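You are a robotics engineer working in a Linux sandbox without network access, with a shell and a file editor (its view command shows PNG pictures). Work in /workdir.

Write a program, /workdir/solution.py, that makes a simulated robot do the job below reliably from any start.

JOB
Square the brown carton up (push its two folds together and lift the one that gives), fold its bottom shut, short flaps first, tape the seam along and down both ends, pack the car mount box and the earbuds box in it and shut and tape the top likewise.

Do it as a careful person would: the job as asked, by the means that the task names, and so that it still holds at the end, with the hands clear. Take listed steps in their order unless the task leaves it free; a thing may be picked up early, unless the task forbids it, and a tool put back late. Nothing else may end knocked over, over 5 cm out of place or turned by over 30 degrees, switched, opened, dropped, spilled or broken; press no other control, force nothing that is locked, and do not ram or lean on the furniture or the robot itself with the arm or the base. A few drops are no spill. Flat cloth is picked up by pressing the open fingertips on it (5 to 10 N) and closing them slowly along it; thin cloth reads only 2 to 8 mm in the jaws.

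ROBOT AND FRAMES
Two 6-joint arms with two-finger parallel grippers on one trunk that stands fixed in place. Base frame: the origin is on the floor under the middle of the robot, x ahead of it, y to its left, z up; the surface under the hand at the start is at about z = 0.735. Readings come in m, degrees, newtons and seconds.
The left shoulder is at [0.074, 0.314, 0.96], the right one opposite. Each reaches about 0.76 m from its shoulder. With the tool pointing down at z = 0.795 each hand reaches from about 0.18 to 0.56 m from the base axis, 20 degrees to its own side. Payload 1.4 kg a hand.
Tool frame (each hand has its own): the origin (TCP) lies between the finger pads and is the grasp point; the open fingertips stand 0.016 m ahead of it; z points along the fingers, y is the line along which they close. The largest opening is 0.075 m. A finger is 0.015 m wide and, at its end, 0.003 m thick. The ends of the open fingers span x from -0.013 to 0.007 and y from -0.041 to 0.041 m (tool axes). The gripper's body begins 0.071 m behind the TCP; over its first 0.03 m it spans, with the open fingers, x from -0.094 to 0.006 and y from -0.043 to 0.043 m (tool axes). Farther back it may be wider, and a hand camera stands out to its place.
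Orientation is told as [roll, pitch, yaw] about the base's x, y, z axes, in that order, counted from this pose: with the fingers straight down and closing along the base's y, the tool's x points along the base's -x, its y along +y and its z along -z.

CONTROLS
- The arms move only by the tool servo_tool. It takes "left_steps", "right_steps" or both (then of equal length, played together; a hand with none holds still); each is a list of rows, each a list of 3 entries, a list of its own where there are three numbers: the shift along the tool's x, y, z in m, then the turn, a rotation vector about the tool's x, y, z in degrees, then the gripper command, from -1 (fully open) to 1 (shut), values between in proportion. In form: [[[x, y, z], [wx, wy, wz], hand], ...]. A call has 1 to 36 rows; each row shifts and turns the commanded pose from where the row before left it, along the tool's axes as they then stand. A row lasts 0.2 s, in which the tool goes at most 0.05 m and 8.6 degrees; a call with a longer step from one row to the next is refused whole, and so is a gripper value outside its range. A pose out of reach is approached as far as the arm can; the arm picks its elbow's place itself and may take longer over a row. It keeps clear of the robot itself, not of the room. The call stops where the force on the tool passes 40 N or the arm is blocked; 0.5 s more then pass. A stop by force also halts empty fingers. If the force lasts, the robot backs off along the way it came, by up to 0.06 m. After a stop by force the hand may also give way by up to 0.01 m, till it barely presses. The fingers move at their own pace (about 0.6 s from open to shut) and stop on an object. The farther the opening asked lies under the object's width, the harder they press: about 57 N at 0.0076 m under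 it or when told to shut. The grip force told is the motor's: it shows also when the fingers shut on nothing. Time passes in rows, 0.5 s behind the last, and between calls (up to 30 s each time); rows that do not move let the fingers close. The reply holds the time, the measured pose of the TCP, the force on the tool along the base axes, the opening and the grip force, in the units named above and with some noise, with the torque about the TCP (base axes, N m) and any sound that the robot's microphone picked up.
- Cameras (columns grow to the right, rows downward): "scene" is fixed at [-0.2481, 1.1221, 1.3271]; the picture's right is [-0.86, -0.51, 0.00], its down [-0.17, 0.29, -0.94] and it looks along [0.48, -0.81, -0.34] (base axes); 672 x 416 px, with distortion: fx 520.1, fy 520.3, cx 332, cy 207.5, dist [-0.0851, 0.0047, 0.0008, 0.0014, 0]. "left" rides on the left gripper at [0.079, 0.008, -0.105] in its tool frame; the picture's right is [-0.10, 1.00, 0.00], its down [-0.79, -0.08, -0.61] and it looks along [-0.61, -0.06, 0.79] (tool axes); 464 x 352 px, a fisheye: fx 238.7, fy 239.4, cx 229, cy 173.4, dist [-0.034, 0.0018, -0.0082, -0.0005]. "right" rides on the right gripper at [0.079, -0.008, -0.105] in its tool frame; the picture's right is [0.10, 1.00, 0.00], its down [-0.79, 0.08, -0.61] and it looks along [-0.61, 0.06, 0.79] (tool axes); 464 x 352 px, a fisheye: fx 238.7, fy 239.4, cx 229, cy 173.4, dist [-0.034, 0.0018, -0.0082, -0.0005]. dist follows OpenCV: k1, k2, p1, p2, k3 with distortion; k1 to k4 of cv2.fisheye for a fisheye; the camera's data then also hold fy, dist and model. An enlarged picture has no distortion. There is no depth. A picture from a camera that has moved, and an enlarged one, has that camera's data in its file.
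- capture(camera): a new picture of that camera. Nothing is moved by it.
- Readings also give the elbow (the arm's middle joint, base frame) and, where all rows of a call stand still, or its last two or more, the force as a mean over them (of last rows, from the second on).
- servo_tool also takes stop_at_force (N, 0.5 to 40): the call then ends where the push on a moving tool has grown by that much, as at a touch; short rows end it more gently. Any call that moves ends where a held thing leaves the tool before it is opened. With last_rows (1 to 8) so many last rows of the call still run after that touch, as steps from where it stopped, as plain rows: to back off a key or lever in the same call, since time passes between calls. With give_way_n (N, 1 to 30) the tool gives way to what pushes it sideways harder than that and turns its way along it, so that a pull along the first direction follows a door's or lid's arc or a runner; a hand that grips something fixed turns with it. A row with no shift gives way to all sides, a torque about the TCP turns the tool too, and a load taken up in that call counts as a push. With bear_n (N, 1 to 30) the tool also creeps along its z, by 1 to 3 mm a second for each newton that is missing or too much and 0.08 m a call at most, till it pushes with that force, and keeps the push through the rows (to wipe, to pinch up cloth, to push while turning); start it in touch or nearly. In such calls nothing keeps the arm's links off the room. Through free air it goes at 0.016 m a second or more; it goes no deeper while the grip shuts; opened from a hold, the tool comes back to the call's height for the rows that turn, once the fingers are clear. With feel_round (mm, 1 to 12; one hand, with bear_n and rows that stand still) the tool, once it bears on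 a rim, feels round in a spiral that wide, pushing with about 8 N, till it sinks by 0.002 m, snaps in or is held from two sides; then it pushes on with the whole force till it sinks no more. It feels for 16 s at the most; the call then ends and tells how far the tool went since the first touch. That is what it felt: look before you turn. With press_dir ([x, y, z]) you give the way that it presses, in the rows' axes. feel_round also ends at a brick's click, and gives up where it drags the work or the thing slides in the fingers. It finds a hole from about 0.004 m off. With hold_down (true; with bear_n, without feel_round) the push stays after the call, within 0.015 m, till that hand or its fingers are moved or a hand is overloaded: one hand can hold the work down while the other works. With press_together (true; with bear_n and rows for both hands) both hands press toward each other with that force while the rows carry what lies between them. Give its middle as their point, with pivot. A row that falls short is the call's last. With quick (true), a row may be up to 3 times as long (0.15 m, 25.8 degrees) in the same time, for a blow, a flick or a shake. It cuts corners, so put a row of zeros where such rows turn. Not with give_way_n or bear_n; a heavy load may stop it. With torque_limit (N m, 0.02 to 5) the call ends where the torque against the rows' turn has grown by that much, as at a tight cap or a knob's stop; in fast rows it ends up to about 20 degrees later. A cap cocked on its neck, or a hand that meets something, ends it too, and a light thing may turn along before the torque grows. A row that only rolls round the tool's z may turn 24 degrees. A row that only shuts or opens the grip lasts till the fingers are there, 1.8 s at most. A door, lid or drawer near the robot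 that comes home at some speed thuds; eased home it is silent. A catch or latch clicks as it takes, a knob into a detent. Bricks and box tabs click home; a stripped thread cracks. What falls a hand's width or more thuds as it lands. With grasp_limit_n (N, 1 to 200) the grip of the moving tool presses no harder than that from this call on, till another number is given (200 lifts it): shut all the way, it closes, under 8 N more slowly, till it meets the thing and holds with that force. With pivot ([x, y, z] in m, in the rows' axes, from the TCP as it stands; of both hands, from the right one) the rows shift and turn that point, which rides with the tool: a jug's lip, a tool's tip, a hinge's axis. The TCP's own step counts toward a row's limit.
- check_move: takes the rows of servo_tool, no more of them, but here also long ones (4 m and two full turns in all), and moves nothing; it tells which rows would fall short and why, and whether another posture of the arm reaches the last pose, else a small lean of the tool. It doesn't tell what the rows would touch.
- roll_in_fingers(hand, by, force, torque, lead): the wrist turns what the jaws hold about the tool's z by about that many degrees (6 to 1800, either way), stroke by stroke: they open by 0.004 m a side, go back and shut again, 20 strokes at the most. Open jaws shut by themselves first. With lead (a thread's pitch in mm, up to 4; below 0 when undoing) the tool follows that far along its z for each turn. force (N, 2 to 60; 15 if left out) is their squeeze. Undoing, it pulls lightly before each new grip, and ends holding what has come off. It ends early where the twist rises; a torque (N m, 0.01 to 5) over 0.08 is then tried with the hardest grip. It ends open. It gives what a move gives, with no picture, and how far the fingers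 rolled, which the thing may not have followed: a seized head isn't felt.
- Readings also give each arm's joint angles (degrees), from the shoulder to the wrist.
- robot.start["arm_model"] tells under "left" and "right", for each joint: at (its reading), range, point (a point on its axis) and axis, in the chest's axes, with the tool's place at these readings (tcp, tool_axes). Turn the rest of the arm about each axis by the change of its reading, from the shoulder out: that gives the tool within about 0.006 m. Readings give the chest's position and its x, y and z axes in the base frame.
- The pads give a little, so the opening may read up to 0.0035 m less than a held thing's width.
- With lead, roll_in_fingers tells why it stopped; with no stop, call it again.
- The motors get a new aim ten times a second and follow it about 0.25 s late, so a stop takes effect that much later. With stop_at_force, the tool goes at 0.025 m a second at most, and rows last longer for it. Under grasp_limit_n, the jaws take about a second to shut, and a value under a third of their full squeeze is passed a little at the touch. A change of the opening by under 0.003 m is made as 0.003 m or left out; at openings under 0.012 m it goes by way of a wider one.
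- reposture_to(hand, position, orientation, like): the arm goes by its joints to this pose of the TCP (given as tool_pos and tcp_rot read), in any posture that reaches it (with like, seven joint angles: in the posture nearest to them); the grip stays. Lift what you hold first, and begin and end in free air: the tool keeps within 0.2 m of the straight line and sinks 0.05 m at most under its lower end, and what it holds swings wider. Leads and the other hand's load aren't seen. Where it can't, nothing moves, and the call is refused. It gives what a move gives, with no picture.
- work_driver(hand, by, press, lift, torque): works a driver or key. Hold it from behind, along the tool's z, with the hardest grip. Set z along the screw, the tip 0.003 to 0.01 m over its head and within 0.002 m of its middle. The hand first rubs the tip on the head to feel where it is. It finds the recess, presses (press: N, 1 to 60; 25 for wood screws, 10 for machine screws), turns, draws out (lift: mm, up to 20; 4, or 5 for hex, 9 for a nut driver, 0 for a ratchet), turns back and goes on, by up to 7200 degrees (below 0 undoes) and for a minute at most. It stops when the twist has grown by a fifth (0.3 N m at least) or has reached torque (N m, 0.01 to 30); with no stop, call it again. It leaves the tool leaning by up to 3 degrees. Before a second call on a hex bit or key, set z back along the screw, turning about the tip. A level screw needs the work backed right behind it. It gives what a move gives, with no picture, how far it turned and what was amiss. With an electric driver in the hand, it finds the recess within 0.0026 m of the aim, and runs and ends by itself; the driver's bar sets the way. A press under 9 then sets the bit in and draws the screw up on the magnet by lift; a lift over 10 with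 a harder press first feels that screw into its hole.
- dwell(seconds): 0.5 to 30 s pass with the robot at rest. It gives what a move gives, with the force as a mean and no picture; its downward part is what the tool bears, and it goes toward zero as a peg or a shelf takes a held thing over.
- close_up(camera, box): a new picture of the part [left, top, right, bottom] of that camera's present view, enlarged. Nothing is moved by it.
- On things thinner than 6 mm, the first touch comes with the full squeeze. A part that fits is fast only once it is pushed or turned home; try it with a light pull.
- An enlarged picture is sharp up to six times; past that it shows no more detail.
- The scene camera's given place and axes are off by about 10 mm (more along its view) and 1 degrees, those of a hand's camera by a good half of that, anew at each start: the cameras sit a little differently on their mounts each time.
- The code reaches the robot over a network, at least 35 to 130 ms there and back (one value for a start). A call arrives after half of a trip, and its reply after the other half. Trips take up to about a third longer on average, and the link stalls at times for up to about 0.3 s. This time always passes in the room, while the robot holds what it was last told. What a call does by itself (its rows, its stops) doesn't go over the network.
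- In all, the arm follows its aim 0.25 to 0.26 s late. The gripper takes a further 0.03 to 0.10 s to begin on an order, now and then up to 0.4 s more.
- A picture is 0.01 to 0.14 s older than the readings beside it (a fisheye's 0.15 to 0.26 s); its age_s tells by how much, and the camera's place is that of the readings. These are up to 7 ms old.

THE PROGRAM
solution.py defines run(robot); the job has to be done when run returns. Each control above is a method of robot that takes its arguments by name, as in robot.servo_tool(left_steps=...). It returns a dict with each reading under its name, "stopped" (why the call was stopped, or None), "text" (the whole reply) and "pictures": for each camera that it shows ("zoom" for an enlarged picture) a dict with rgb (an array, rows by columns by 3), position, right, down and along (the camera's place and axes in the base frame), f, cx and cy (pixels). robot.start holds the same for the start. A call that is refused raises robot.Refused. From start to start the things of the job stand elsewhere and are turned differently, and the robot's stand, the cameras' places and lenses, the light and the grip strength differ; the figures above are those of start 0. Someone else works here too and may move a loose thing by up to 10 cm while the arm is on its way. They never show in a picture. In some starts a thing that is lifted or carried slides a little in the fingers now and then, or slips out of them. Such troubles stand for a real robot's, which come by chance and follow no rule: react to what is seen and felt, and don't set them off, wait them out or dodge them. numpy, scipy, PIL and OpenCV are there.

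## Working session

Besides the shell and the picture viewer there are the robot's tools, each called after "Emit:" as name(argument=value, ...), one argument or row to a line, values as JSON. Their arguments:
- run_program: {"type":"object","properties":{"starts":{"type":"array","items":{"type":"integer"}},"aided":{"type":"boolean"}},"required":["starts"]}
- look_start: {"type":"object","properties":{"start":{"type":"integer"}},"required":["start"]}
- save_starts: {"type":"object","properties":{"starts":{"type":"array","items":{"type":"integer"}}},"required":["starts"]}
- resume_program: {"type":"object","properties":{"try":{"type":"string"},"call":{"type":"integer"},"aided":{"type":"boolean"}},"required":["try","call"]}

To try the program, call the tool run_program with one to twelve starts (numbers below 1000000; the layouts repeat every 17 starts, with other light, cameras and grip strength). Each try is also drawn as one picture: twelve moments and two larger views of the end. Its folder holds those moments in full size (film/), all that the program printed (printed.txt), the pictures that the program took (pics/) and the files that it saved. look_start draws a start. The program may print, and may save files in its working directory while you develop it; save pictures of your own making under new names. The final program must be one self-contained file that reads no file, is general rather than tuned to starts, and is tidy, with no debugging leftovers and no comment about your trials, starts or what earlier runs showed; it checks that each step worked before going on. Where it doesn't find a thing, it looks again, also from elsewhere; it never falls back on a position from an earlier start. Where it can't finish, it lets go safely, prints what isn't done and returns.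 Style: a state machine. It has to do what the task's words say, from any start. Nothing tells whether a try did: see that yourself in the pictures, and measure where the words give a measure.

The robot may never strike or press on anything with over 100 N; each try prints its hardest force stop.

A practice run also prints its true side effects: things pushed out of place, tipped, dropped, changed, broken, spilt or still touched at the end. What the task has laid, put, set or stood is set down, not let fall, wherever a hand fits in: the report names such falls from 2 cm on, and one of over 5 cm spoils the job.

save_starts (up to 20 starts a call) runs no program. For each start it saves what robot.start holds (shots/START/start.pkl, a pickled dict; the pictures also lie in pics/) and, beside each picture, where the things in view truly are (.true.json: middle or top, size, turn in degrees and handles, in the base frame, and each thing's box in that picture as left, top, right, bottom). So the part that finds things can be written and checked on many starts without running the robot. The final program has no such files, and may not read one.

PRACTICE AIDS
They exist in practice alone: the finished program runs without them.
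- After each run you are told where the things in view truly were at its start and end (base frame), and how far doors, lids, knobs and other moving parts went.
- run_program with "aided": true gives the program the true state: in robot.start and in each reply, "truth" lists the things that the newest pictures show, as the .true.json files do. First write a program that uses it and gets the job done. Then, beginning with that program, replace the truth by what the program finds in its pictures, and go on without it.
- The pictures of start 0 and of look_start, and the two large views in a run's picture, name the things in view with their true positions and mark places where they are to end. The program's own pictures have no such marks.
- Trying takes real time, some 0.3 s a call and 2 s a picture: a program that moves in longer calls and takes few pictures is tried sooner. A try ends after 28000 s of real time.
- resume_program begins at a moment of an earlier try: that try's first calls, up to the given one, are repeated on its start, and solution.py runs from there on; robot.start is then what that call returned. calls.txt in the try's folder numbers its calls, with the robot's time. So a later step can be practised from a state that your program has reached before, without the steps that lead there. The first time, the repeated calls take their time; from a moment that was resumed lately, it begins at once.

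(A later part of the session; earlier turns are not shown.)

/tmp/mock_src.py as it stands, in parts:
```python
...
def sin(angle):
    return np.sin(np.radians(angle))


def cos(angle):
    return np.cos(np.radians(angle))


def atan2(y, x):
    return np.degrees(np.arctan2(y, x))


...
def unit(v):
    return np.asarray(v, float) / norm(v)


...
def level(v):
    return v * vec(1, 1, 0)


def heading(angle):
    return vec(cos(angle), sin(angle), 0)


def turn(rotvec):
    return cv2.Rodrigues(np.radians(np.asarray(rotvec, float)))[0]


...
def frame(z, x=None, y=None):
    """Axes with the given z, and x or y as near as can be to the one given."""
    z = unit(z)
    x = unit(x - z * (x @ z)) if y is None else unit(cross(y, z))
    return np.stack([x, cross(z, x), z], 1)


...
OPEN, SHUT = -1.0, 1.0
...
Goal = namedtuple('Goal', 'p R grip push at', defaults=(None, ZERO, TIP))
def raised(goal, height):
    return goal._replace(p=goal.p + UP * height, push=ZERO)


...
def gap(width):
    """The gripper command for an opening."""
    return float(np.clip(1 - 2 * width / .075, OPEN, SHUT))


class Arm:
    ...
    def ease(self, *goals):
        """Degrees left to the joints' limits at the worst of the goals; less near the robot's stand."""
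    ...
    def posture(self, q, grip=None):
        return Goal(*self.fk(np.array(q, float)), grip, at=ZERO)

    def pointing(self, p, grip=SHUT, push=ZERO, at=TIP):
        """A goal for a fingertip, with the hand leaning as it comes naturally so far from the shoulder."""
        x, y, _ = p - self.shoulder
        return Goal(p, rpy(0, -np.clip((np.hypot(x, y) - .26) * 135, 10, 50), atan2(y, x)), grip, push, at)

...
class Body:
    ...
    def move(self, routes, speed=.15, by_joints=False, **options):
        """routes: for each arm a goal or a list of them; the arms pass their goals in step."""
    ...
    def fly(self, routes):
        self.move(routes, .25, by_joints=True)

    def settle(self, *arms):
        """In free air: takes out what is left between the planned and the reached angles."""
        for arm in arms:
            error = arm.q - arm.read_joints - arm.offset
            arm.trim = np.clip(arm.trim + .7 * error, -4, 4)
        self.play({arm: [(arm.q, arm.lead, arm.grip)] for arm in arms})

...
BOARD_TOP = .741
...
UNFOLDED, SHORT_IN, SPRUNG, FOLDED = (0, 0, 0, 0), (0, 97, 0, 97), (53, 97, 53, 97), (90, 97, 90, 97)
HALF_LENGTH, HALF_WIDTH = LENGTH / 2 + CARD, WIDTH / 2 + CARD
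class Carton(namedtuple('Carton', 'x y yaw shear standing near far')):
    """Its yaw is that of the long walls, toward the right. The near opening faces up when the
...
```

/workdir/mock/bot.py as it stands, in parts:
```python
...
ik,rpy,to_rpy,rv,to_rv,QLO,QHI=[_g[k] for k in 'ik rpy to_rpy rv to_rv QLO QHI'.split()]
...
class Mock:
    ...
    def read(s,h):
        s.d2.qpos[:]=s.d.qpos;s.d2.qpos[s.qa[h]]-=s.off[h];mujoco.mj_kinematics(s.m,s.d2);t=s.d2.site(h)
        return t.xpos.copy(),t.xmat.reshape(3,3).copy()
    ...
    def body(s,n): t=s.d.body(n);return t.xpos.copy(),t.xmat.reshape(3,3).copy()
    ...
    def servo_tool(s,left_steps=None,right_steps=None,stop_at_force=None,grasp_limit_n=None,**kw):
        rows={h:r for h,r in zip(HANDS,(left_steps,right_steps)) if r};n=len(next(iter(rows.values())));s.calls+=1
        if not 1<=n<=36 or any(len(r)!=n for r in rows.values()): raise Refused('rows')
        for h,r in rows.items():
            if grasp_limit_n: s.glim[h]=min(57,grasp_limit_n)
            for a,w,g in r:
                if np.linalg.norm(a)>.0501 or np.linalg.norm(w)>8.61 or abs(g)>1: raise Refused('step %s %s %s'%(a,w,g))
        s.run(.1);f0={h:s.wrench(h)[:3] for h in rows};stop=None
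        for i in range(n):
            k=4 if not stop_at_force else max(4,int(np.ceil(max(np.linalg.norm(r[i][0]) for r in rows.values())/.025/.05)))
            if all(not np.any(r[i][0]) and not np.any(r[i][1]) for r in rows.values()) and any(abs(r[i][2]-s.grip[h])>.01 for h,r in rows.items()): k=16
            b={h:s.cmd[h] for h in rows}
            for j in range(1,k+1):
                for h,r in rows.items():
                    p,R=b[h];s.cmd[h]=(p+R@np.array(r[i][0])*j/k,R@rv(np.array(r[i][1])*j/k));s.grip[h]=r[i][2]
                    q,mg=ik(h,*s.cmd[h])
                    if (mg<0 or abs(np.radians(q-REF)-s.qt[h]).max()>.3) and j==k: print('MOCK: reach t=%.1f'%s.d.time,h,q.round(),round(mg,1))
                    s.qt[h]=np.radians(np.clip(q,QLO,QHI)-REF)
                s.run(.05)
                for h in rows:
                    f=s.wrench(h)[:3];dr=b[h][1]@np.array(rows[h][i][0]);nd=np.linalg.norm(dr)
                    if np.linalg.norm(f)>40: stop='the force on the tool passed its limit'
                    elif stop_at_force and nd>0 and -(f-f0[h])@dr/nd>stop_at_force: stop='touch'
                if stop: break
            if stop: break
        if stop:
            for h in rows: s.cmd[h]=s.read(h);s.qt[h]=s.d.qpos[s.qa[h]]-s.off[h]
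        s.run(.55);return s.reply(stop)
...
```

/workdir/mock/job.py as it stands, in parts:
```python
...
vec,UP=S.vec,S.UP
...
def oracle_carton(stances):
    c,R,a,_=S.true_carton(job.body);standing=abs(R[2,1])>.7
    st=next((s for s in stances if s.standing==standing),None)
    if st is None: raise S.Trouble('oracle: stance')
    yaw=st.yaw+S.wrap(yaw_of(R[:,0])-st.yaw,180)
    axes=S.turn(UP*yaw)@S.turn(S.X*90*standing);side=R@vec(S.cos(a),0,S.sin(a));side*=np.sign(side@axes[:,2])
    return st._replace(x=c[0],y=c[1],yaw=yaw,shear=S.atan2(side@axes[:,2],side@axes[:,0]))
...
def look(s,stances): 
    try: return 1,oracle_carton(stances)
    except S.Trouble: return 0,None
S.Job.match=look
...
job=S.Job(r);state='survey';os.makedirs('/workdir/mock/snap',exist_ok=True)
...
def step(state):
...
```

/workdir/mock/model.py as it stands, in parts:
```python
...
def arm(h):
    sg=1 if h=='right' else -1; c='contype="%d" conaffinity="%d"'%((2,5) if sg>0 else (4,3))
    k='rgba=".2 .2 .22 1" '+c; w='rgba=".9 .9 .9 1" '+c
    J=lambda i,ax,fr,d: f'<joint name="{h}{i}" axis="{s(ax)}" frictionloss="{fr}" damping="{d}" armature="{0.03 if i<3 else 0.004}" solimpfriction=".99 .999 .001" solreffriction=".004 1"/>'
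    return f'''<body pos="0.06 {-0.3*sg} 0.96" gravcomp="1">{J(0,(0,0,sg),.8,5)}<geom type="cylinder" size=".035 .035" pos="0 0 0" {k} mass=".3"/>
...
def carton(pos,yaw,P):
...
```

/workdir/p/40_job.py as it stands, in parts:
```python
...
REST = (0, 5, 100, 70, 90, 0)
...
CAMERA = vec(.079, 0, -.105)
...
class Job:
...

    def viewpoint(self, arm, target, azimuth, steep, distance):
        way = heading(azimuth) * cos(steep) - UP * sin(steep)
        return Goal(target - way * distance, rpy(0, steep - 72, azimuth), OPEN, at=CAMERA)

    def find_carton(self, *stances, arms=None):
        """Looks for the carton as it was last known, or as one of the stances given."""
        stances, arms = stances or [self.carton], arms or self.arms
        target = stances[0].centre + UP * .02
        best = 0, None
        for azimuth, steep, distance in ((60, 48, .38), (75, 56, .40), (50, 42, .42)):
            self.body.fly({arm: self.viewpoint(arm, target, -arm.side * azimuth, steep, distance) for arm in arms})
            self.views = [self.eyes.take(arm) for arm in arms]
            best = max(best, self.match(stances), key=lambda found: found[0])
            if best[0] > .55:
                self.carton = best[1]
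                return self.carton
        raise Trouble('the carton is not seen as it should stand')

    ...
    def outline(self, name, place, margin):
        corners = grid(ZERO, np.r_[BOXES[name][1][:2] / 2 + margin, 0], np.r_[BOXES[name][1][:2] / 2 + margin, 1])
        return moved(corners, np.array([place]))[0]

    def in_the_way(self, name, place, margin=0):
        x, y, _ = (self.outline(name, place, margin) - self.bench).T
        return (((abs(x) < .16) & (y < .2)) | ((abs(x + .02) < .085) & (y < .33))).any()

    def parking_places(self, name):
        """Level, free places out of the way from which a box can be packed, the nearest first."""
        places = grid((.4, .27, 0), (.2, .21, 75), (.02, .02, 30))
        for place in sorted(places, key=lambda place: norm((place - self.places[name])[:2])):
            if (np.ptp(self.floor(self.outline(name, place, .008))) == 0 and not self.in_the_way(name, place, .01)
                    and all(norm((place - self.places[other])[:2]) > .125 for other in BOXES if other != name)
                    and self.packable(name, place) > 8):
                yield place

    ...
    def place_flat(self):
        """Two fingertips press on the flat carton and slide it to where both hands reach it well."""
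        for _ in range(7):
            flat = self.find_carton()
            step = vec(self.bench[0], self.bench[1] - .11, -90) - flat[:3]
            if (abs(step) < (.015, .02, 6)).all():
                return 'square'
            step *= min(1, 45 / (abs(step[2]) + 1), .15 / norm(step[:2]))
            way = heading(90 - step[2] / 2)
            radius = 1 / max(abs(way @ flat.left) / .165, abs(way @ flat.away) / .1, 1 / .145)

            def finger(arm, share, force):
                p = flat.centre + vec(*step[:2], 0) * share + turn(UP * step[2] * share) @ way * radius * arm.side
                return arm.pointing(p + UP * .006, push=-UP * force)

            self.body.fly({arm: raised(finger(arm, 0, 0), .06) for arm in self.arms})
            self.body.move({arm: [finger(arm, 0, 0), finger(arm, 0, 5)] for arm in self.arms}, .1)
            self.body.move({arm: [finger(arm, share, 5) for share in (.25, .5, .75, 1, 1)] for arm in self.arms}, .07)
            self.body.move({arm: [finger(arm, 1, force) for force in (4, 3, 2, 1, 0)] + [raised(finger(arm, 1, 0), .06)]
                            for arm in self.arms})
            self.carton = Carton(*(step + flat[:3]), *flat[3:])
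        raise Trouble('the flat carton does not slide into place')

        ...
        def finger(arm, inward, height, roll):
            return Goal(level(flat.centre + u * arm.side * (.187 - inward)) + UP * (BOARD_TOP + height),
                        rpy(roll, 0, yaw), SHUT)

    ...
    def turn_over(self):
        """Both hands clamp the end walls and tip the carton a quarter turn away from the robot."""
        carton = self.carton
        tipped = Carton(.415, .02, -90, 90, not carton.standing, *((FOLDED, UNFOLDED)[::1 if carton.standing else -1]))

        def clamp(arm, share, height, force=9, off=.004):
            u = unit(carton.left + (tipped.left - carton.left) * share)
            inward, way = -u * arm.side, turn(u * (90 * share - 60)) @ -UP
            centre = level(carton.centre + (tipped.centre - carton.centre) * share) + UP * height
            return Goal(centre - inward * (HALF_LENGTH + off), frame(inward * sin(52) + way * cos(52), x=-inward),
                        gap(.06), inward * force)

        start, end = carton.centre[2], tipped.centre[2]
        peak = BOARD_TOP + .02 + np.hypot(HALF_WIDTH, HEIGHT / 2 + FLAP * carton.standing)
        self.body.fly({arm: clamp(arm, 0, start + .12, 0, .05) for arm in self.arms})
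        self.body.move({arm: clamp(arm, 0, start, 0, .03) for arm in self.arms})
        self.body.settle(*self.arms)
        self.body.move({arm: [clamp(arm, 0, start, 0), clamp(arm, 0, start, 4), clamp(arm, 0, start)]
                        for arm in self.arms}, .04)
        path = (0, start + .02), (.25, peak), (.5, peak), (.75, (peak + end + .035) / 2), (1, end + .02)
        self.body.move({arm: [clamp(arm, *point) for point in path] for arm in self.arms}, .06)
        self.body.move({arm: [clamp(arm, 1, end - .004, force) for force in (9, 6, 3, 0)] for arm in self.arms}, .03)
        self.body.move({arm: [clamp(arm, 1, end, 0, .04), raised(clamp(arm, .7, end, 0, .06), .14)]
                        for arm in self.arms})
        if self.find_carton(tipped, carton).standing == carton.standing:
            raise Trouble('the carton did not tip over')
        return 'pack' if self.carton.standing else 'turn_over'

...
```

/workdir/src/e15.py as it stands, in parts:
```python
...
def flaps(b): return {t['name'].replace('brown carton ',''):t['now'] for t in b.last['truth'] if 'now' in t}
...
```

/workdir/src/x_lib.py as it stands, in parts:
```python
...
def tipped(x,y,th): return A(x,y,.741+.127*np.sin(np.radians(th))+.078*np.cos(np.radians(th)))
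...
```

```bash
cd /workdir; sed -i "s/if (mg<0 or abs(np.radians(q-REF)-s.qt\[h\]).max()>.3) and j==k:/if abs(np.radians(q-REF)-s.qt[h]).max()>.3 and j==k:/" mock/bot.py
python3 - <<'E'
s=open('/workdir/p/40_job.py').read()
old=s[s.index("    def viewpoint(self"):s.index("            self.views = [")]
new='''    def viewpoint(self, arm, target, azimuth):
        """The pose with the camera on the target that looks most nearly this way and is easy to reach."""
        views = []
        for swing, steep, distance in itertools.product((0, 15, -15, -30), (48, 40, 56, 32), (.38, .33, .44)):
            way = heading(-arm.side * (azimuth + swing)) * cos(steep) - UP * sin(steep)
            views.append(Goal(target - way * distance, rpy(0, steep - 72, atan2(way[1], way[0])), OPEN, at=CAMERA))
            if arm.ease(views[-1]) > 8 and views[-1].p[1] * arm.side > .15:
                return views[-1]
        return arm.posture(REST, OPEN)

    def find_carton(self, *stances, arms=None):
        """Looks for the carton as it was last known, or as one of the stances given."""
        stances, arms = stances or [self.carton], arms or self.arms
        target = stances[0].centre + UP * .02
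        best = 0, None
        for azimuth in (60, 80, 40):
            self.body.fly({arm: self.viewpoint(arm, target, azimuth) for arm in arms})
'''
s=s.replace(old,new)
open('/workdir/p/40_job.py','w').write(s)
E
FAR=1 python3 mock/job.py 0 5 9 2>&1 | tail -40
```

```text
== 5 tip_up t=59
   c [0.435 0.025 0.867] x [ 0. -1.  0.] top [ 0. -0. -1.] wall 90 [0, 2, -3, -1, -1, 2, -2, 0] 
== 6 fold_short_flaps t=81
   c [0.433 0.027 0.867] x [-0.01 -1.    0.  ] top [ 0. -0. -1.] wall 90 [-1, 1, 112, 0, -2, 2, 111, 0] {('left_w4', 'right_w4'): (88.9, 91.2, 4.4)}
== 7 fold_long_flaps t=95
   c [0.487 0.016 0.867] x [-0.28 -0.96 -0.  ] top [ 0. -0. -1.] wall 83 [2, -3, 113, 0, 52, -2, 110, -2] {('left_fa', 'right_body'): (100.9, 101.8, 9.7), ('front bottom flap', 'left_body'): (104.6, 107.1, 6.9), ('front bottom flap', 'right_body'): (106.6, 107.1, 3.0), ('back bottom flap', 'right_body'): (106.6, 106.9, 1.7)}
== 8 turn_gun t=111
   c [0.487 0.016 0.867] x [-0.28 -0.96 -0.  ] top [ 0. -0. -1.] wall 83 [2, -3, 113, 0, 52, -2, 110, -2] 
== 9 tape t=134
!! reach left [0.501 0.064 1.002] [   0.  -38. -106.] [ 19.  58.  14. 106.  52. -86.] -37.7
!! reach left [0.475 0.073 0.985] [  -0.  -38. -106.] [ 19.  58.  14. 106.  52. -86.] -17.5
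!! reach left [0.482 0.07  0.978] [  -0.  -38. -106.] [ 19.  60.  14. 104.  52. -86.] -16.5
!! reach left [0.501 0.064 0.957] [   0.  -38. -106.] [ 19.  63.  14. 101.  52. -86.] -19.9
!! reach left [0.501 0.064 0.937] [   0.  -38. -106.] [ 19.  65.  14.  99.  52. -86.] -12.9
!! reach left [0.5   0.064 0.936] [   0.  -38. -106.] [ 19.  65.  14.  99.  52. -86.] -12.0
!! reach right [0.548 0.132 0.932] [ 33. -61. -46.] [ 48.  48.  24.  57. 141.  49.] -1.9
!! reach right [0.55  0.142 0.932] [ 33. -61. -46.] [ 48.  54.  14.  62. 141.  50.] -17.0
No tape was heard to unroll.
   c [0.414 0.118 1.005] x [ 0.7 -0.7 -0.1] top [-0.02  0.12 -0.99] wall 85 [57, 1, 110, -2, 84, 0, 107, -3] 
sim 212 real 9 calls 86 pics 15 {'car mount box': [0.287, 0.469, 31.993], 'earbuds box': [0.46, 0.445, 0.0], 'tape gun': [0.347, -0.546, 47.878]}
```

```bash
cd /workdir; cat src/e15.py; echo ------; cat src/e31.py; FAR=1 CAM=1 python3 mock/job.py 0 7 7 >/dev/null
```

```text
S=(('left',1),('right',-1)); UP=A(0,0,1); T2=np.diag([1.,-1,-1])
def lean(u,sg,be,pit=0):
    w=np.cross(u,UP); return rv(u*-pit)@frame(-sg*u*np.sin(np.radians(be))-UP*np.cos(np.radians(be)),x=sg*u)
def longP(c,u,sg,ang,y,r=.055,d=.005,be=45,M=0):
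    t=np.radians(ang); n=np.cross(u,UP)*-sg; m=n*np.cos(t)+UP*np.sin(t)
    p,R=tip(c+n*.0765+UP*.051+u*sg*y+r*(-n*np.sin(t)+UP*np.cos(t))+d*m,lean(u,sg,be,max(5,20-ang*.2) if sg<0 else 0))
    return (*bear('left' if sg>0 else 'right',p,R,-m*M/r),1)
def flaps(b): return {t['name'].replace('brown carton ',''):t['now'] for t in b.last['truth'] if 'now' in t}
def run(robot):
    b = Bot(robot); c,R,a=st(b,'s0'); u=unit(-R[:,0]*[1,1,0])
    def ang(h,sg):
        p,R=b.pose(h); d=p+R[:,2]*.016-c-UP*.051; n=np.cross(u,UP)*-sg; return np.degrees(np.arctan2(.0765-d@n,d[2]))+4
    for k in range(9):
        x={h:min(90,max(15,ang(h,sg)+15)) for h,sg in S}
        via(b,v=.015,**{h:[longP(c,u,sg,x[h],.045*max(0,x[h]-30)/60,r=.06,M=.62+.03*k)] for h,sg in S}); st(b,'long%d %d'%(x['left'],x['right']),None)
        if min(flaps(b).get(n+" bottom flap",90) for n in ("front","back"))>84: break
    b.show()
    f=flaps(b)
    if min(f.get('front bottom flap',90),f.get('back bottom flap',90))<60: return
    robot.dwell(seconds=10)
    via(b,**{h:[longP(c,u,sg,x,y,d=d) for x,y,d in ((70,.05,.01),(60,.08,.07))] for h,sg in S}); c,R,a=st(b,'rel'); u=unit(-R[:,0]*[1,1,0])
    P=lambda dz,F:(*bear('left',*tip(c+u*.05+UP*(.053+dz),lean(u,1,40)),-UP*F),0.)
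    jgo(b,right=(A(.36,-.35,1.0),rpy(0,-15,10),-1))
    via(b,v=.015,left=[P(.07,0),P(.03,4),P(0,15)]); b.show('',['left']); st(b,'held')
    c,t=A(.39,-.47,.77),dict(yaw=10)
    Rg=Rz(t['yaw']); p=c+Rg@A(.03,0,0); R=rpy(0,0,t['yaw'])
    via(b,right=[(p+A(0,0,.09),R,-1)])
    via(b,v=.015,right=[(p+A(0,0,-.006),R,-1)])
    b.go('right',g=1,n=5)
    p2=A(.385,-.505,.77); R=rpy(0,-2,62)
    via(b,v=.02,right=[(p+A(0,0,.05),rpy(0,0,t['yaw']),1),(p2+A(0,0,.05),R,1),(p2+A(0,0,0),R,1)])
    b.go('right',g=-1,n=4); b.go('right',p2+A(0,0,.09)); b.cap('right')
    c,t=gun_pose(b) if type(robot).__name__!='Mock' else (robot.body('gun')[0],dict(yaw=62))
    Rg=Rz(t['yaw']); p=c+Rg@A(.03,0,0); R=rpy(0,0,t['yaw']-180)
    jgo(b,right=(p+A(0,0,.09),R,-1))
    via(b,v=.015,right=[(p+A(0,0,-.006),R,-1)])
    b.go('right',g=1,n=5)
    via(b,v=.02,right=[(p+A(0,0,.24),Ry(-20)@R,1)])
    c,R,a=box_pose(b)
    jgo(b,right=(*gun_tcp(c+A(0,-.18,.05),gun_frame(A(0,1,0),10,0),T=T2),1)); b.show('gun',['right']); st(b,'ready'); print(b.truth.get('red tape gun'))
------
def lean(u,sg,be,pit=0):
    return turn(u*-pit)@frame(-sg*u*sin(be)-UP*cos(be),x=sg*u)
def run(robot):
    b=Body(robot); restore(b); L,Rt=b.arms
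    c,R,_=st(b,'s0'); u=unit(level(-R[:,0])); w=cross(u,UP)
    def P(a,ang,y=0,r=.06,d=.005,M=0,dz=0):
        n=w*-a.side; m=n*cos(ang)+UP*sin(ang)
        return Goal(c+n*.0765+UP*(.051+dz)+u*a.side*y+r*(-n*sin(ang)+UP*cos(ang))+d*m,lean(u,a.side,45,max(5,20-ang*.2) if a.side<0 else 0),SHUT,-m*M/r)
    def ang(a):
        d=a.pose()[0]-c-UP*.051; return atan2(.0765-d@w*-a.side,d[2])+4
    b.move({a:[P(a,0,.16,d=-.05,dz=.02),P(a,0,.16,d=.04),P(a,0,.01,d=.03)] for a in b.arms}); show(b,'beside')
    for M in (.2,.3,.4,.5,.6,.7,.8,.9,1.0,1.1,1.2,1.3):
        x={a:min(90,max(5,ang(a)+10)) for a in b.arms}
        b.move({a:P(a,x[a],.045*max(0,x[a]-30)/60,M=M) for a in b.arms},.06); st(b,'M %.1f aim %d %d'%(M,x[L],x[Rt]))
        f=true_carton(b)[3]
        if min(f.get('fb',0),f.get('kb',0))>80: break
    show(b,'end')
```

View /workdir/v/m.png

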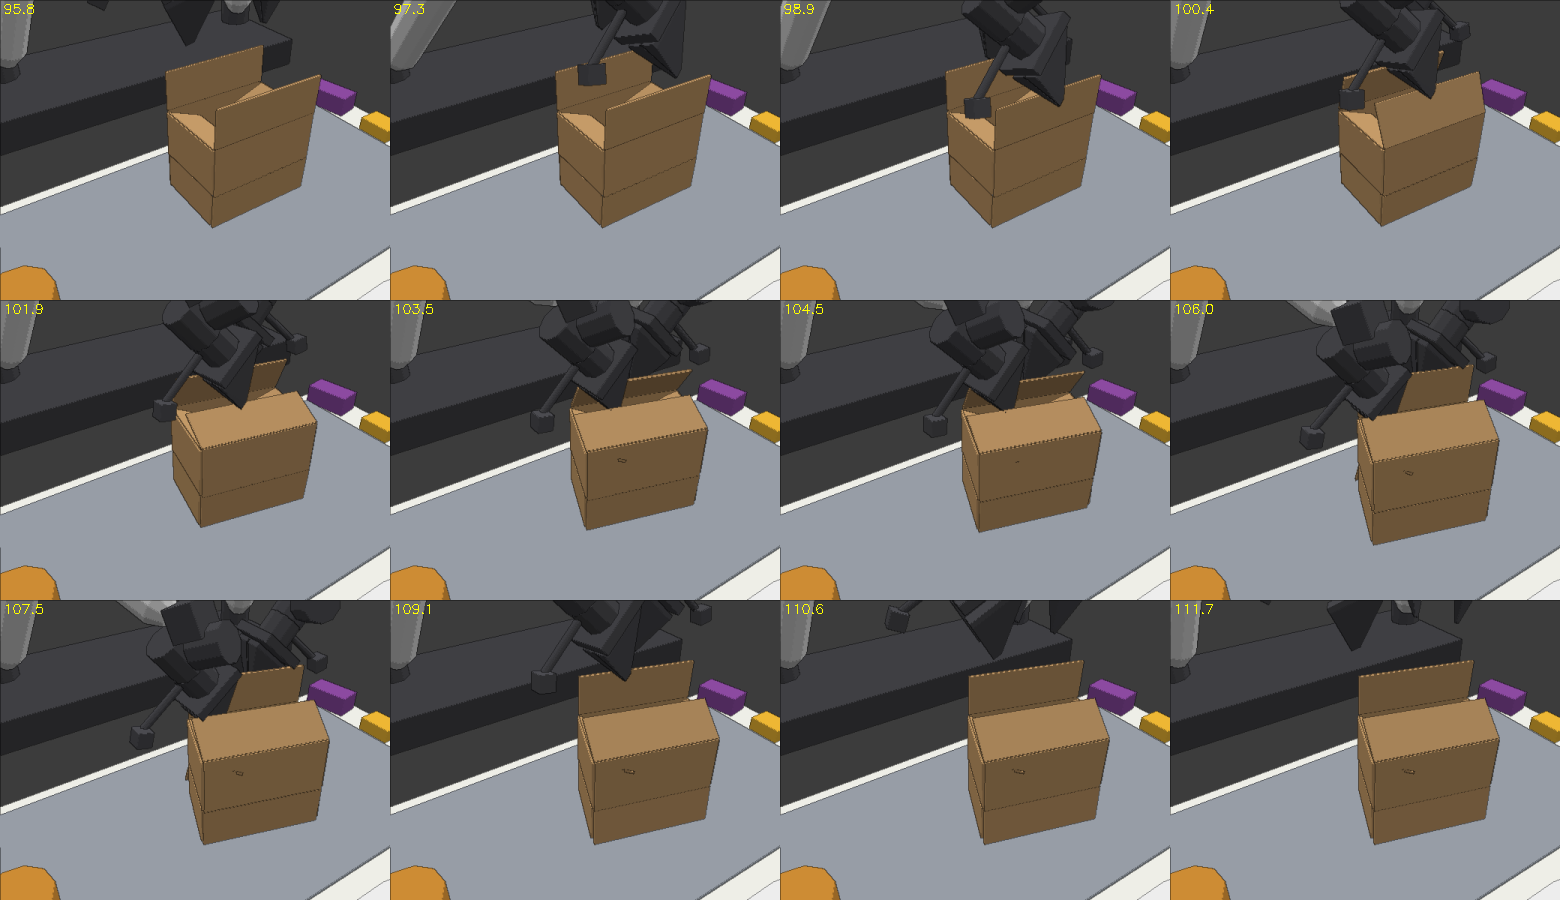

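```bash
cd /workdir; sed -i 's/((abs(x + .02) < .085) \& (y < .33))/((abs(x + .02) < .05) \& (y < .33))/' p/40_job.py; for n in 0 1 2 3 4 5 6 7 8 9 10 11 12 13 14 15; do echo "--- $n"; python3 mock/job.py $n 0 2 2>&1 | grep -v "^==\|^   c.*\] $\|File\|\^\^\|Traceback\|return getattr\|t0=d" | cut -c1-260; done
```

```text
--- 0
sim 46 real 2 calls 21 pics 16 {'car mount box': [0.319, 0.321, 74.829], 'earbuds box': [0.555, 0.281, 86.0], 'tape gun': [0.388, -0.47, 10.001]}
--- 1
    raise Trouble('the flat carton does not slide into place')
mock_src.Trouble: the flat carton does not slide into place
TROUBLE the flat carton does not slide into place
{}
sim 135 real 7 calls 69 pics 30 {'car mount box': [0.358, 0.382, 14.735], 'earbuds box': [0.54, 0.238, -75.155], 'tape gun': [0.446, -0.53, 10.002]}
--- 2
sim 65 real 2 calls 35 pics 18 {'car mount box': [0.319, 0.32, 74.944], 'earbuds box': [0.54, 0.298, -75.133], 'tape gun': [0.392, -0.465, 10.001]}
--- 3
    raise Trouble(f'there is no room for the {name}')
mock_src.Trouble: there is no room for the car mount box
TROUBLE there is no room for the car mount box
{}
sim 29 real 1 calls 12 pics 14 {'car mount box': [0.257, 0.044, -40.781], 'earbuds box': [0.46, 0.151, 31.001], 'tape gun': [0.281, -0.608, 10.001]}
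--- 4
sim 88 real 5 calls 45 pics 22 {'car mount box': [0.293, 0.234, 40.786], 'earbuds box': [0.519, 0.237, -75.387], 'tape gun': [0.296, -0.565, 10.001]}
--- 5
    raise Trouble(f'there is no room for the {name}')
mock_src.Trouble: there is no room for the car mount box
TROUBLE there is no room for the car mount box
{}
sim 28 real 1 calls 12 pics 14 {'car mount box': [0.366, 0.139, -68.908], 'earbuds box': [0.404, 0.02, 17.0], 'tape gun': [0.439, -0.601, 10.001]}
--- 6
sim 87 real 4 calls 45 pics 22 {'car mount box': [0.316, 0.258, 76.048], 'earbuds box': [0.519, 0.238, -74.81], 'tape gun': [0.388, -0.515, 10.001]}
--- 7
    raise Trouble(f'there is no room for the {name}')
mock_src.Trouble: there is no room for the car mount box
TROUBLE there is no room for the car mount box
{}
sim 31 real 1 calls 12 pics 14 {'car mount box': [0.583, 0.193, 42.0], 'earbuds box': [0.436, 0.303, 25.0], 'tape gun': [0.438, -0.477, 10.001]}
--- 8
    raise Trouble('the flat carton does not slide into place')
mock_src.Trouble: the flat carton does not slide into place
TROUBLE the flat carton does not slide into place
{}
sim 133 real 7 calls 69 pics 30 {'car mount box': [0.338, 0.402, 14.829], 'earbuds box': [0.54, 0.24, -75.078], 'tape gun': [0.434, -0.511, 10.002]}
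--- 9
sim 76 real 4 calls 40 pics 20 {'car mount box': [0.322, 0.308, 74.233], 'earbuds box': [0.52, 0.276, -75.563], 'tape gun': [0.335, -0.482, 10.001]}
--- 10
    raise Trouble(f'there is no room for the {name}')
mock_src.Trouble: there is no room for the car mount box
TROUBLE there is no room for the car mount box
{}
sim 31 real 1 calls 12 pics 14 {'car mount box': [0.289, 0.134, 16.007], 'earbuds box': [0.412, 0.028, 81.0], 'tape gun': [0.284, -0.632, 10.001]}
--- 11
sim 73 real 3 calls 40 pics 20 {'car mount box': [0.281, 0.222, 15.09], 'earbuds box': [0.519, 0.236, -75.457], 'tape gun': [0.338, -0.53, 10.001]}
--- 12
    raise Trouble(f'there is no room for the {name}')
mock_src.Trouble: there is no room for the car mount box
TROUBLE there is no room for the car mount box
{}
sim 29 real 1 calls 12 pics 14 {'car mount box': [0.266, 0.034, -72.997], 'earbuds box': [0.416, -0.012, 43.0], 'tape gun': [0.29, -0.705, 10.001]}
--- 13
    raise Trouble(f'there is no room for the {name}')
mock_src.Trouble: there is no room for the car mount box
TROUBLE there is no room for the car mount box
{}
sim 31 real 1 calls 12 pics 14 {'car mount box': [0.375, 0.134, 37.7], 'earbuds box': [0.58, 0.041, -67.0], 'tape gun': [0.441, -0.621, 10.001]}
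--- 14
    raise Trouble(f'there is no room for the {name}')
mock_src.Trouble: there is no room for the car mount box
TROUBLE there is no room for the car mount box
{}
sim 30 real 1 calls 12 pics 14 {'car mount box': [0.334, 0.151, -11.942], 'earbuds box': [0.473, 0.083, 15.0], 'tape gun': [0.338, -0.631, 10.001]}
--- 15
    raise Trouble(f'there is no room for the {name}')
mock_src.Trouble: there is no room for the car mount box
TROUBLE there is no room for the car mount box
{}
sim 28 real 1 calls 12 pics 14 {'car mount box': [0.356, 0.022, -52.795], 'earbuds box': [0.466, 0.079, -68.999], 'tape gun': [0.348, -0.613, 10.001]}
```

```bash
cd /workdir; sed -i 's/places = grid((.4, .27, 0), (.2, .21, 75), (.02, .02, 30))/places = grid((.4, .27, 15), (.2, .21, 75), (.02, .01, 30))/' p/40_job.py; for n in 0 1 2 3 4 5 6 7 8 9 10 11 12 13 14 15; do echo "--- $n"; python3 mock/job.py $n 0 1 2>&1 | grep -v "^==\|^   c.*\] $\|File\|\^\^\|Traceback\|return getattr\|t0=d\|raise\|mock_src" | cut -c1-260; done
```

```text
--- 0
sim 39 real 1 calls 20 pics 14 {'car mount box': [0.319, 0.289, 89.772], 'earbuds box': [0.555, 0.281, 86.0], 'tape gun': [0.388, -0.47, 10.001]}
--- 1
sim 62 real 3 calls 34 pics 16 {'car mount box': [0.358, 0.39, -0.345], 'earbuds box': [0.54, 0.228, 89.833], 'tape gun': [0.446, -0.53, 10.001]}
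--- 2
sim 64 real 3 calls 34 pics 16 {'car mount box': [0.319, 0.289, 89.748], 'earbuds box': [0.539, 0.289, 89.709], 'tape gun': [0.392, -0.465, 10.001]}
--- 3
sim 60 real 3 calls 34 pics 16 {'car mount box': [0.24, 0.139, 59.973], 'earbuds box': [0.52, 0.219, -0.226], 'tape gun': [0.281, -0.608, 10.001]}
--- 4
sim 61 real 3 calls 34 pics 16 {'car mount box': [0.269, 0.217, 55.84], 'earbuds box': [0.521, 0.221, 0.215], 'tape gun': [0.296, -0.565, 10.001]}
--- 5
TROUBLE there is no room for the car mount box
{}
sim 28 real 2 calls 12 pics 14 {'car mount box': [0.366, 0.139, -68.908], 'earbuds box': [0.404, 0.02, 17.0], 'tape gun': [0.439, -0.601, 10.001]}
--- 6
sim 57 real 2 calls 34 pics 16 {'car mount box': [0.299, 0.25, 89.992], 'earbuds box': [0.52, 0.22, -0.207], 'tape gun': [0.388, -0.515, 10.001]}
--- 7
sim 60 real 3 calls 34 pics 16 {'car mount box': [0.461, 0.44, -0.301], 'earbuds box': [0.52, 0.3, -0.111], 'tape gun': [0.438, -0.477, 10.001]}
--- 8
sim 61 real 3 calls 34 pics 16 {'car mount box': [0.5, 0.289, -60.209], 'earbuds box': [0.461, 0.409, -0.161], 'tape gun': [0.434, -0.511, 10.001]}
--- 9
sim 61 real 2 calls 34 pics 16 {'car mount box': [0.32, 0.308, 89.612], 'earbuds box': [0.518, 0.249, -0.227], 'tape gun': [0.335, -0.482, 10.001]}
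--- 10
sim 64 real 3 calls 34 pics 16 {'car mount box': [0.24, 0.139, 60.338], 'earbuds box': [0.521, 0.279, 0.011], 'tape gun': [0.284, -0.632, 10.001]}
--- 11
sim 58 real 2 calls 34 pics 16 {'car mount box': [0.28, 0.212, 30.021], 'earbuds box': [0.52, 0.22, -0.039], 'tape gun': [0.338, -0.53, 10.001]}
--- 12
TROUBLE there is no room for the earbuds box
{}
sim 50 real 2 calls 26 pics 16 {'car mount box': [0.304, 0.22, 0.102], 'earbuds box': [0.417, -0.013, 42.925], 'tape gun': [0.29, -0.705, 10.001]}
--- 13
TROUBLE there is no room for the car mount box
{}
sim 31 real 2 calls 12 pics 14 {'car mount box': [0.375, 0.134, 37.7], 'earbuds box': [0.58, 0.041, -67.0], 'tape gun': [0.441, -0.621, 10.001]}
--- 14
sim 59 real 3 calls 34 pics 16 {'car mount box': [0.3, 0.281, -0.238], 'earbuds box': [0.52, 0.28, -0.245], 'tape gun': [0.338, -0.631, 10.001]}
--- 15
TROUBLE there is no room for the car mount box
{}
sim 28 real 2 calls 12 pics 14 {'car mount box': [0.356, 0.022, -52.795], 'earbuds box': [0.466, 0.079, -68.999], 'tape gun': [0.348, -0.613, 10.001]}
```

```bash
cd /workdir; python3 - <<'E'
s=open('/workdir/p/40_job.py').read()
old=s[s.index("        x, y, _ = (self.outline(name, place, margin) - self.bench).T"):s.index("    def parking_places")]
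new='''        """Whether a box is where the carton is handled, or where the left camera dips in turning it over."""
        x, y, _ = self.outline(name, place, margin).T
        return (((abs(x - self.bench[0]) < .16) & (y < self.bench[1] + .2))
                | ((abs(x - .405) < .04) & (abs(y - .295) < .04))).any()

'''
s=s.replace(old,new)
open('/workdir/p/40_job.py','w').write(s)
s=open('/workdir/mock/job.py').read()
s=s.replace("""    try: return 1,oracle_carton(stances)
""","""    try:
        c=oracle_carton(stances)
        if os.environ.get('V'): print('  see',np.round(c[:4],3))
        return 1,c
""")
open('/workdir/mock/job.py','w').write(s)
E
for n in 5 12 13 15 1; do echo "--- $n"; V=1 python3 mock/job.py $n 0 2 2>&1 | grep -v "^==\|^   c.*\] $\|File\|\^\^\|Traceback\|return getattr\|t0=d\|raise\|mock_src" | cut -c1-260; done
```

```text
--- 5
TROUBLE there is no room for the car mount box
{}
sim 28 real 2 calls 12 pics 14 {'car mount box': [0.366, 0.139, -68.908], 'earbuds box': [0.404, 0.02, 17.0], 'tape gun': [0.439, -0.601, 10.001]}
--- 12
TROUBLE there is no room for the earbuds box
{}
sim 50 real 3 calls 26 pics 16 {'car mount box': [0.304, 0.22, 0.102], 'earbuds box': [0.417, -0.013, 42.925], 'tape gun': [0.29, -0.705, 10.001]}
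--- 13
TROUBLE there is no room for the car mount box
{}
sim 31 real 2 calls 12 pics 14 {'car mount box': [0.375, 0.134, 37.7], 'earbuds box': [0.58, 0.041, -67.0], 'tape gun': [0.441, -0.621, 10.001]}
--- 15
TROUBLE there is no room for the car mount box
{}
sim 28 real 2 calls 12 pics 14 {'car mount box': [0.356, 0.022, -52.795], 'earbuds box': [0.466, 0.079, -68.999], 'tape gun': [0.348, -0.613, 10.001]}
--- 1
  see [  0.507  -0.127 -80.001   1.776]
  see [  0.47   -0.132 -81.726   1.128]
  see [  0.459  -0.131 -83.295   1.156]
  see [  0.458  -0.131 -83.778   1.155]
  see [  0.456  -0.131 -84.173   1.155]
  see [  0.455  -0.131 -84.607   1.155]
  see [  0.454  -0.132 -85.035   1.155]
TROUBLE the flat carton does not slide into place
{}
sim 136 real 9 calls 69 pics 30 {'car mount box': [0.358, 0.39, -0.345], 'earbuds box': [0.54, 0.228, 89.833], 'tape gun': [0.446, -0.53, 10.002]}
```

```bash
cd /workdir; python3 - <<'E'
s=open('/workdir/p/40_job.py').read()
old=s[s.index('        """Whether a box is where the carton is handled'):s.index("    def parking_places")]
new='''        x, y, _ = (self.outline(name, place, margin) - self.bench).T
        return ((abs(x) < .16) & (y < .2)).any()

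'''
s=s.replace(old,new)
old=s[s.index("            def finger(arm, share, force):"):s.index("            self.carton = Carton(*(step + flat[:3])")]
new='''            def finger(arm, share, force, drag=0):
                def spot(share):
                    return flat.centre + vec(*step[:2], 0) * share + turn(UP * step[2] * share) @ way * radius * arm.side
                return arm.pointing(spot(share) + UP * .006, push=unit(spot(share + .01) - spot(share)) * drag - UP * force)

            self.body.fly({arm: raised(finger(arm, 0, 0), .06) for arm in self.arms})
            self.body.move({arm: [finger(arm, 0, 0), finger(arm, 0, 5)] for arm in self.arms}, .1)
            self.body.move({arm: [finger(arm, share, 5, 2.5) for share in (0, .25, .5, .75, 1, 1)] for arm in self.arms}, .07)
            self.body.move({arm: [finger(arm, 1, force) for force in (4, 3, 2, 1, 0)] + [raised(finger(arm, 1, 0), .06)]
                            for arm in self.arms})
'''
s=s.replace(old,new)
s=s.replace("if (abs(step) < (.015, .02, 6)).all():","if (abs(step) < (.018, .02, 7)).all():")
old=s[s.index("        def clamp(arm, share, height"):s.index("        if self.find_carton(tipped, carton).standing")]
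new='''        def hold(carton):
            """The middle of the clamp, a little toward the open flaps."""
            return carton.centre + (UP if carton.standing else carton.away) * (.02 if carton.near == UNFOLDED else -.02)

        def clamp(arm, share, height, force=9, off=.004):
            u = unit(carton.left + (tipped.left - carton.left) * share)
            inward, way = -u * arm.side, turn(u * (90 * share - 60)) @ -UP
            centre = level(hold(carton) + (hold(tipped) - hold(carton)) * share) + UP * height
            return Goal(centre - inward * (HALF_LENGTH + off), frame(inward * sin(51) + way * cos(51), x=-inward),
                        gap(.055), inward * force)

        start, end = hold(carton)[2], hold(tipped)[2]
        peak = BOARD_TOP + (.15 if carton.standing else .125)
        self.body.fly({arm: clamp(arm, 0, start + .12, 0, .05) for arm in self.arms})
        self.body.move({arm: clamp(arm, 0, start, 0, .03) for arm in self.arms})
        self.body.settle(*self.arms)
        self.body.move({arm: [clamp(arm, 0, start, 0), clamp(arm, 0, start, 4), clamp(arm, 0, start)]
                        for arm in self.arms}, .04)
        path = (0, start + .02), (.25, peak), (.5, peak), (.75, (peak + end + .035) / 2), (1, end + .02)
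        self.body.move({arm: [clamp(arm, *point) for point in path] for arm in self.arms}, .06)
        self.body.move({arm: [clamp(arm, 1, end - .003, force) for force in (9, 6, 3, 0)] for arm in self.arms}, .03)
        self.body.move({arm: [clamp(arm, 1, end + .005, 0, .025), raised(clamp(arm, .7, end, 0, .06), .14)]
                        for arm in self.arms})
'''
s=s.replace(old,new)
open('/workdir/p/40_job.py','w').write(s)
E
for n in 0 1 3 5 7 8 10 12 13 14 15; do echo "--- $n"; V=1 python3 mock/job.py $n 0 2 2>&1 | grep -v "^==\|^   c.*\] $\|File\|\^\^\|Traceback\|return getattr\|t0=d\|raise\|mock_src" | cut -c1-260; done
```

```text
--- 0
  see [  0.435  -0.085 -90.      1.783]
sim 42 real 2 calls 21 pics 16 {'car mount box': [0.338, 0.271, 0.319], 'earbuds box': [0.555, 0.281, 86.0], 'tape gun': [0.388, -0.47, 10.001]}
--- 1
  see [  0.507  -0.127 -80.001   1.776]
  see [  0.446  -0.137 -84.999   1.158]
sim 77 real 4 calls 40 pics 20 {'car mount box': [0.379, 0.222, 0.035], 'earbuds box': [0.539, 0.229, 89.944], 'tape gun': [0.446, -0.53, 10.001]}
--- 3
  see [  0.328  -0.223 -90.      1.777]
  see [   0.394   -0.154 -101.313    1.159]
  see [   0.408   -0.143 -101.261    1.157]
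  see [   0.412   -0.136 -100.417    1.156]
  see [   0.414   -0.136 -100.656    1.156]
  see [  0.415  -0.135 -99.353   1.156]
  see [   0.416   -0.135 -100.167    1.156]
TROUBLE the flat carton does not slide into place
{}
sim 138 real 9 calls 69 pics 30 {'car mount box': [0.24, 0.139, 59.973], 'earbuds box': [0.46, 0.219, -0.221], 'tape gun': [0.281, -0.608, 10.002]}
--- 5
  see [  0.527  -0.253 -61.      1.777]
  see [  0.445  -0.155 -83.803   1.159]
  see [  0.436  -0.138 -90.159   1.155]
sim 85 real 5 calls 45 pics 22 {'car mount box': [0.38, 0.22, -0.017], 'earbuds box': [0.52, 0.219, -0.294], 'tape gun': [0.439, -0.601, 10.001]}
--- 7
  see [  0.486  -0.092 -90.      1.782]
  see [  0.438  -0.091 -88.971   1.156]
sim 56 real 3 calls 26 pics 18 {'car mount box': [0.461, 0.44, -0.301], 'earbuds box': [0.436, 0.303, 25.0], 'tape gun': [0.438, -0.477, 10.001]}
--- 8
  see [  0.484  -0.056 -83.      1.777]
  see [  0.447  -0.118 -88.76    1.156]
sim 72 real 4 calls 40 pics 20 {'car mount box': [0.456, 0.231, 0.397], 'earbuds box': [0.52, 0.4, -0.049], 'tape gun': [0.434, -0.511, 10.001]}
--- 10
  see [  0.395  -0.202 -11.      1.775]
  see [  0.436  -0.186 -26.304   1.123]
  see [  0.435  -0.182 -28.405   1.115]
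  see [  0.434  -0.177 -30.534   1.095]
  see [  0.434  -0.173 -32.244   1.159]
  see [  0.434  -0.169 -34.62    1.111]
  see [  0.434  -0.164 -37.4     1.159]
TROUBLE the flat carton does not slide into place
{('back top flap', 'leaflet'): (73.6, 150.4, 26.1)}
sim 151 real 11 calls 69 pics 30 {'car mount box': [0.24, 0.139, 60.338], 'earbuds box': [0.42, 0.279, 0.035], 'tape gun': [0.284, -0.632, 10.002]}
--- 12
TROUBLE there is no room for the earbuds box
{}
sim 50 real 3 calls 26 pics 16 {'car mount box': [0.304, 0.22, 0.102], 'earbuds box': [0.417, -0.013, 42.925], 'tape gun': [0.29, -0.705, 10.001]}
--- 13
!! reach left [0.58  0.041 0.867] [  0. -30. -67.] [ 23.  73.  14.  71.  70. -40.] -12.8
!! reach left [0.579 0.041 0.853] [ -0. -30. -67.] [ 23.  67.  28.  63.  70. -40.] 1.7
  see [  0.488  -0.236 -89.      1.777]
  see [  0.438  -0.144 -88.838   1.157]
sim 77 real 4 calls 40 pics 20 {'car mount box': [0.383, 0.29, -0.547], 'earbuds box': [0.521, 0.29, 0.212], 'tape gun': [0.441, -0.621, 10.001]}
--- 14
  see [  0.375  -0.183 -85.      1.777]
  see [  0.419  -0.147 -94.009   1.158]
sim 73 real 4 calls 40 pics 20 {'car mount box': [0.339, 0.281, -0.167], 'earbuds box': [0.48, 0.28, -0.196], 'tape gun': [0.338, -0.631, 10.001]}
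--- 15
  see [  0.431  -0.258 -80.001   1.777]
  see [  0.431  -0.148 -88.455   1.157]
sim 75 real 4 calls 40 pics 20 {'car mount box': [0.36, 0.22, 0.213], 'earbuds box': [0.5, 0.219, 0.041], 'tape gun': [0.348, -0.613, 10.001]}
```

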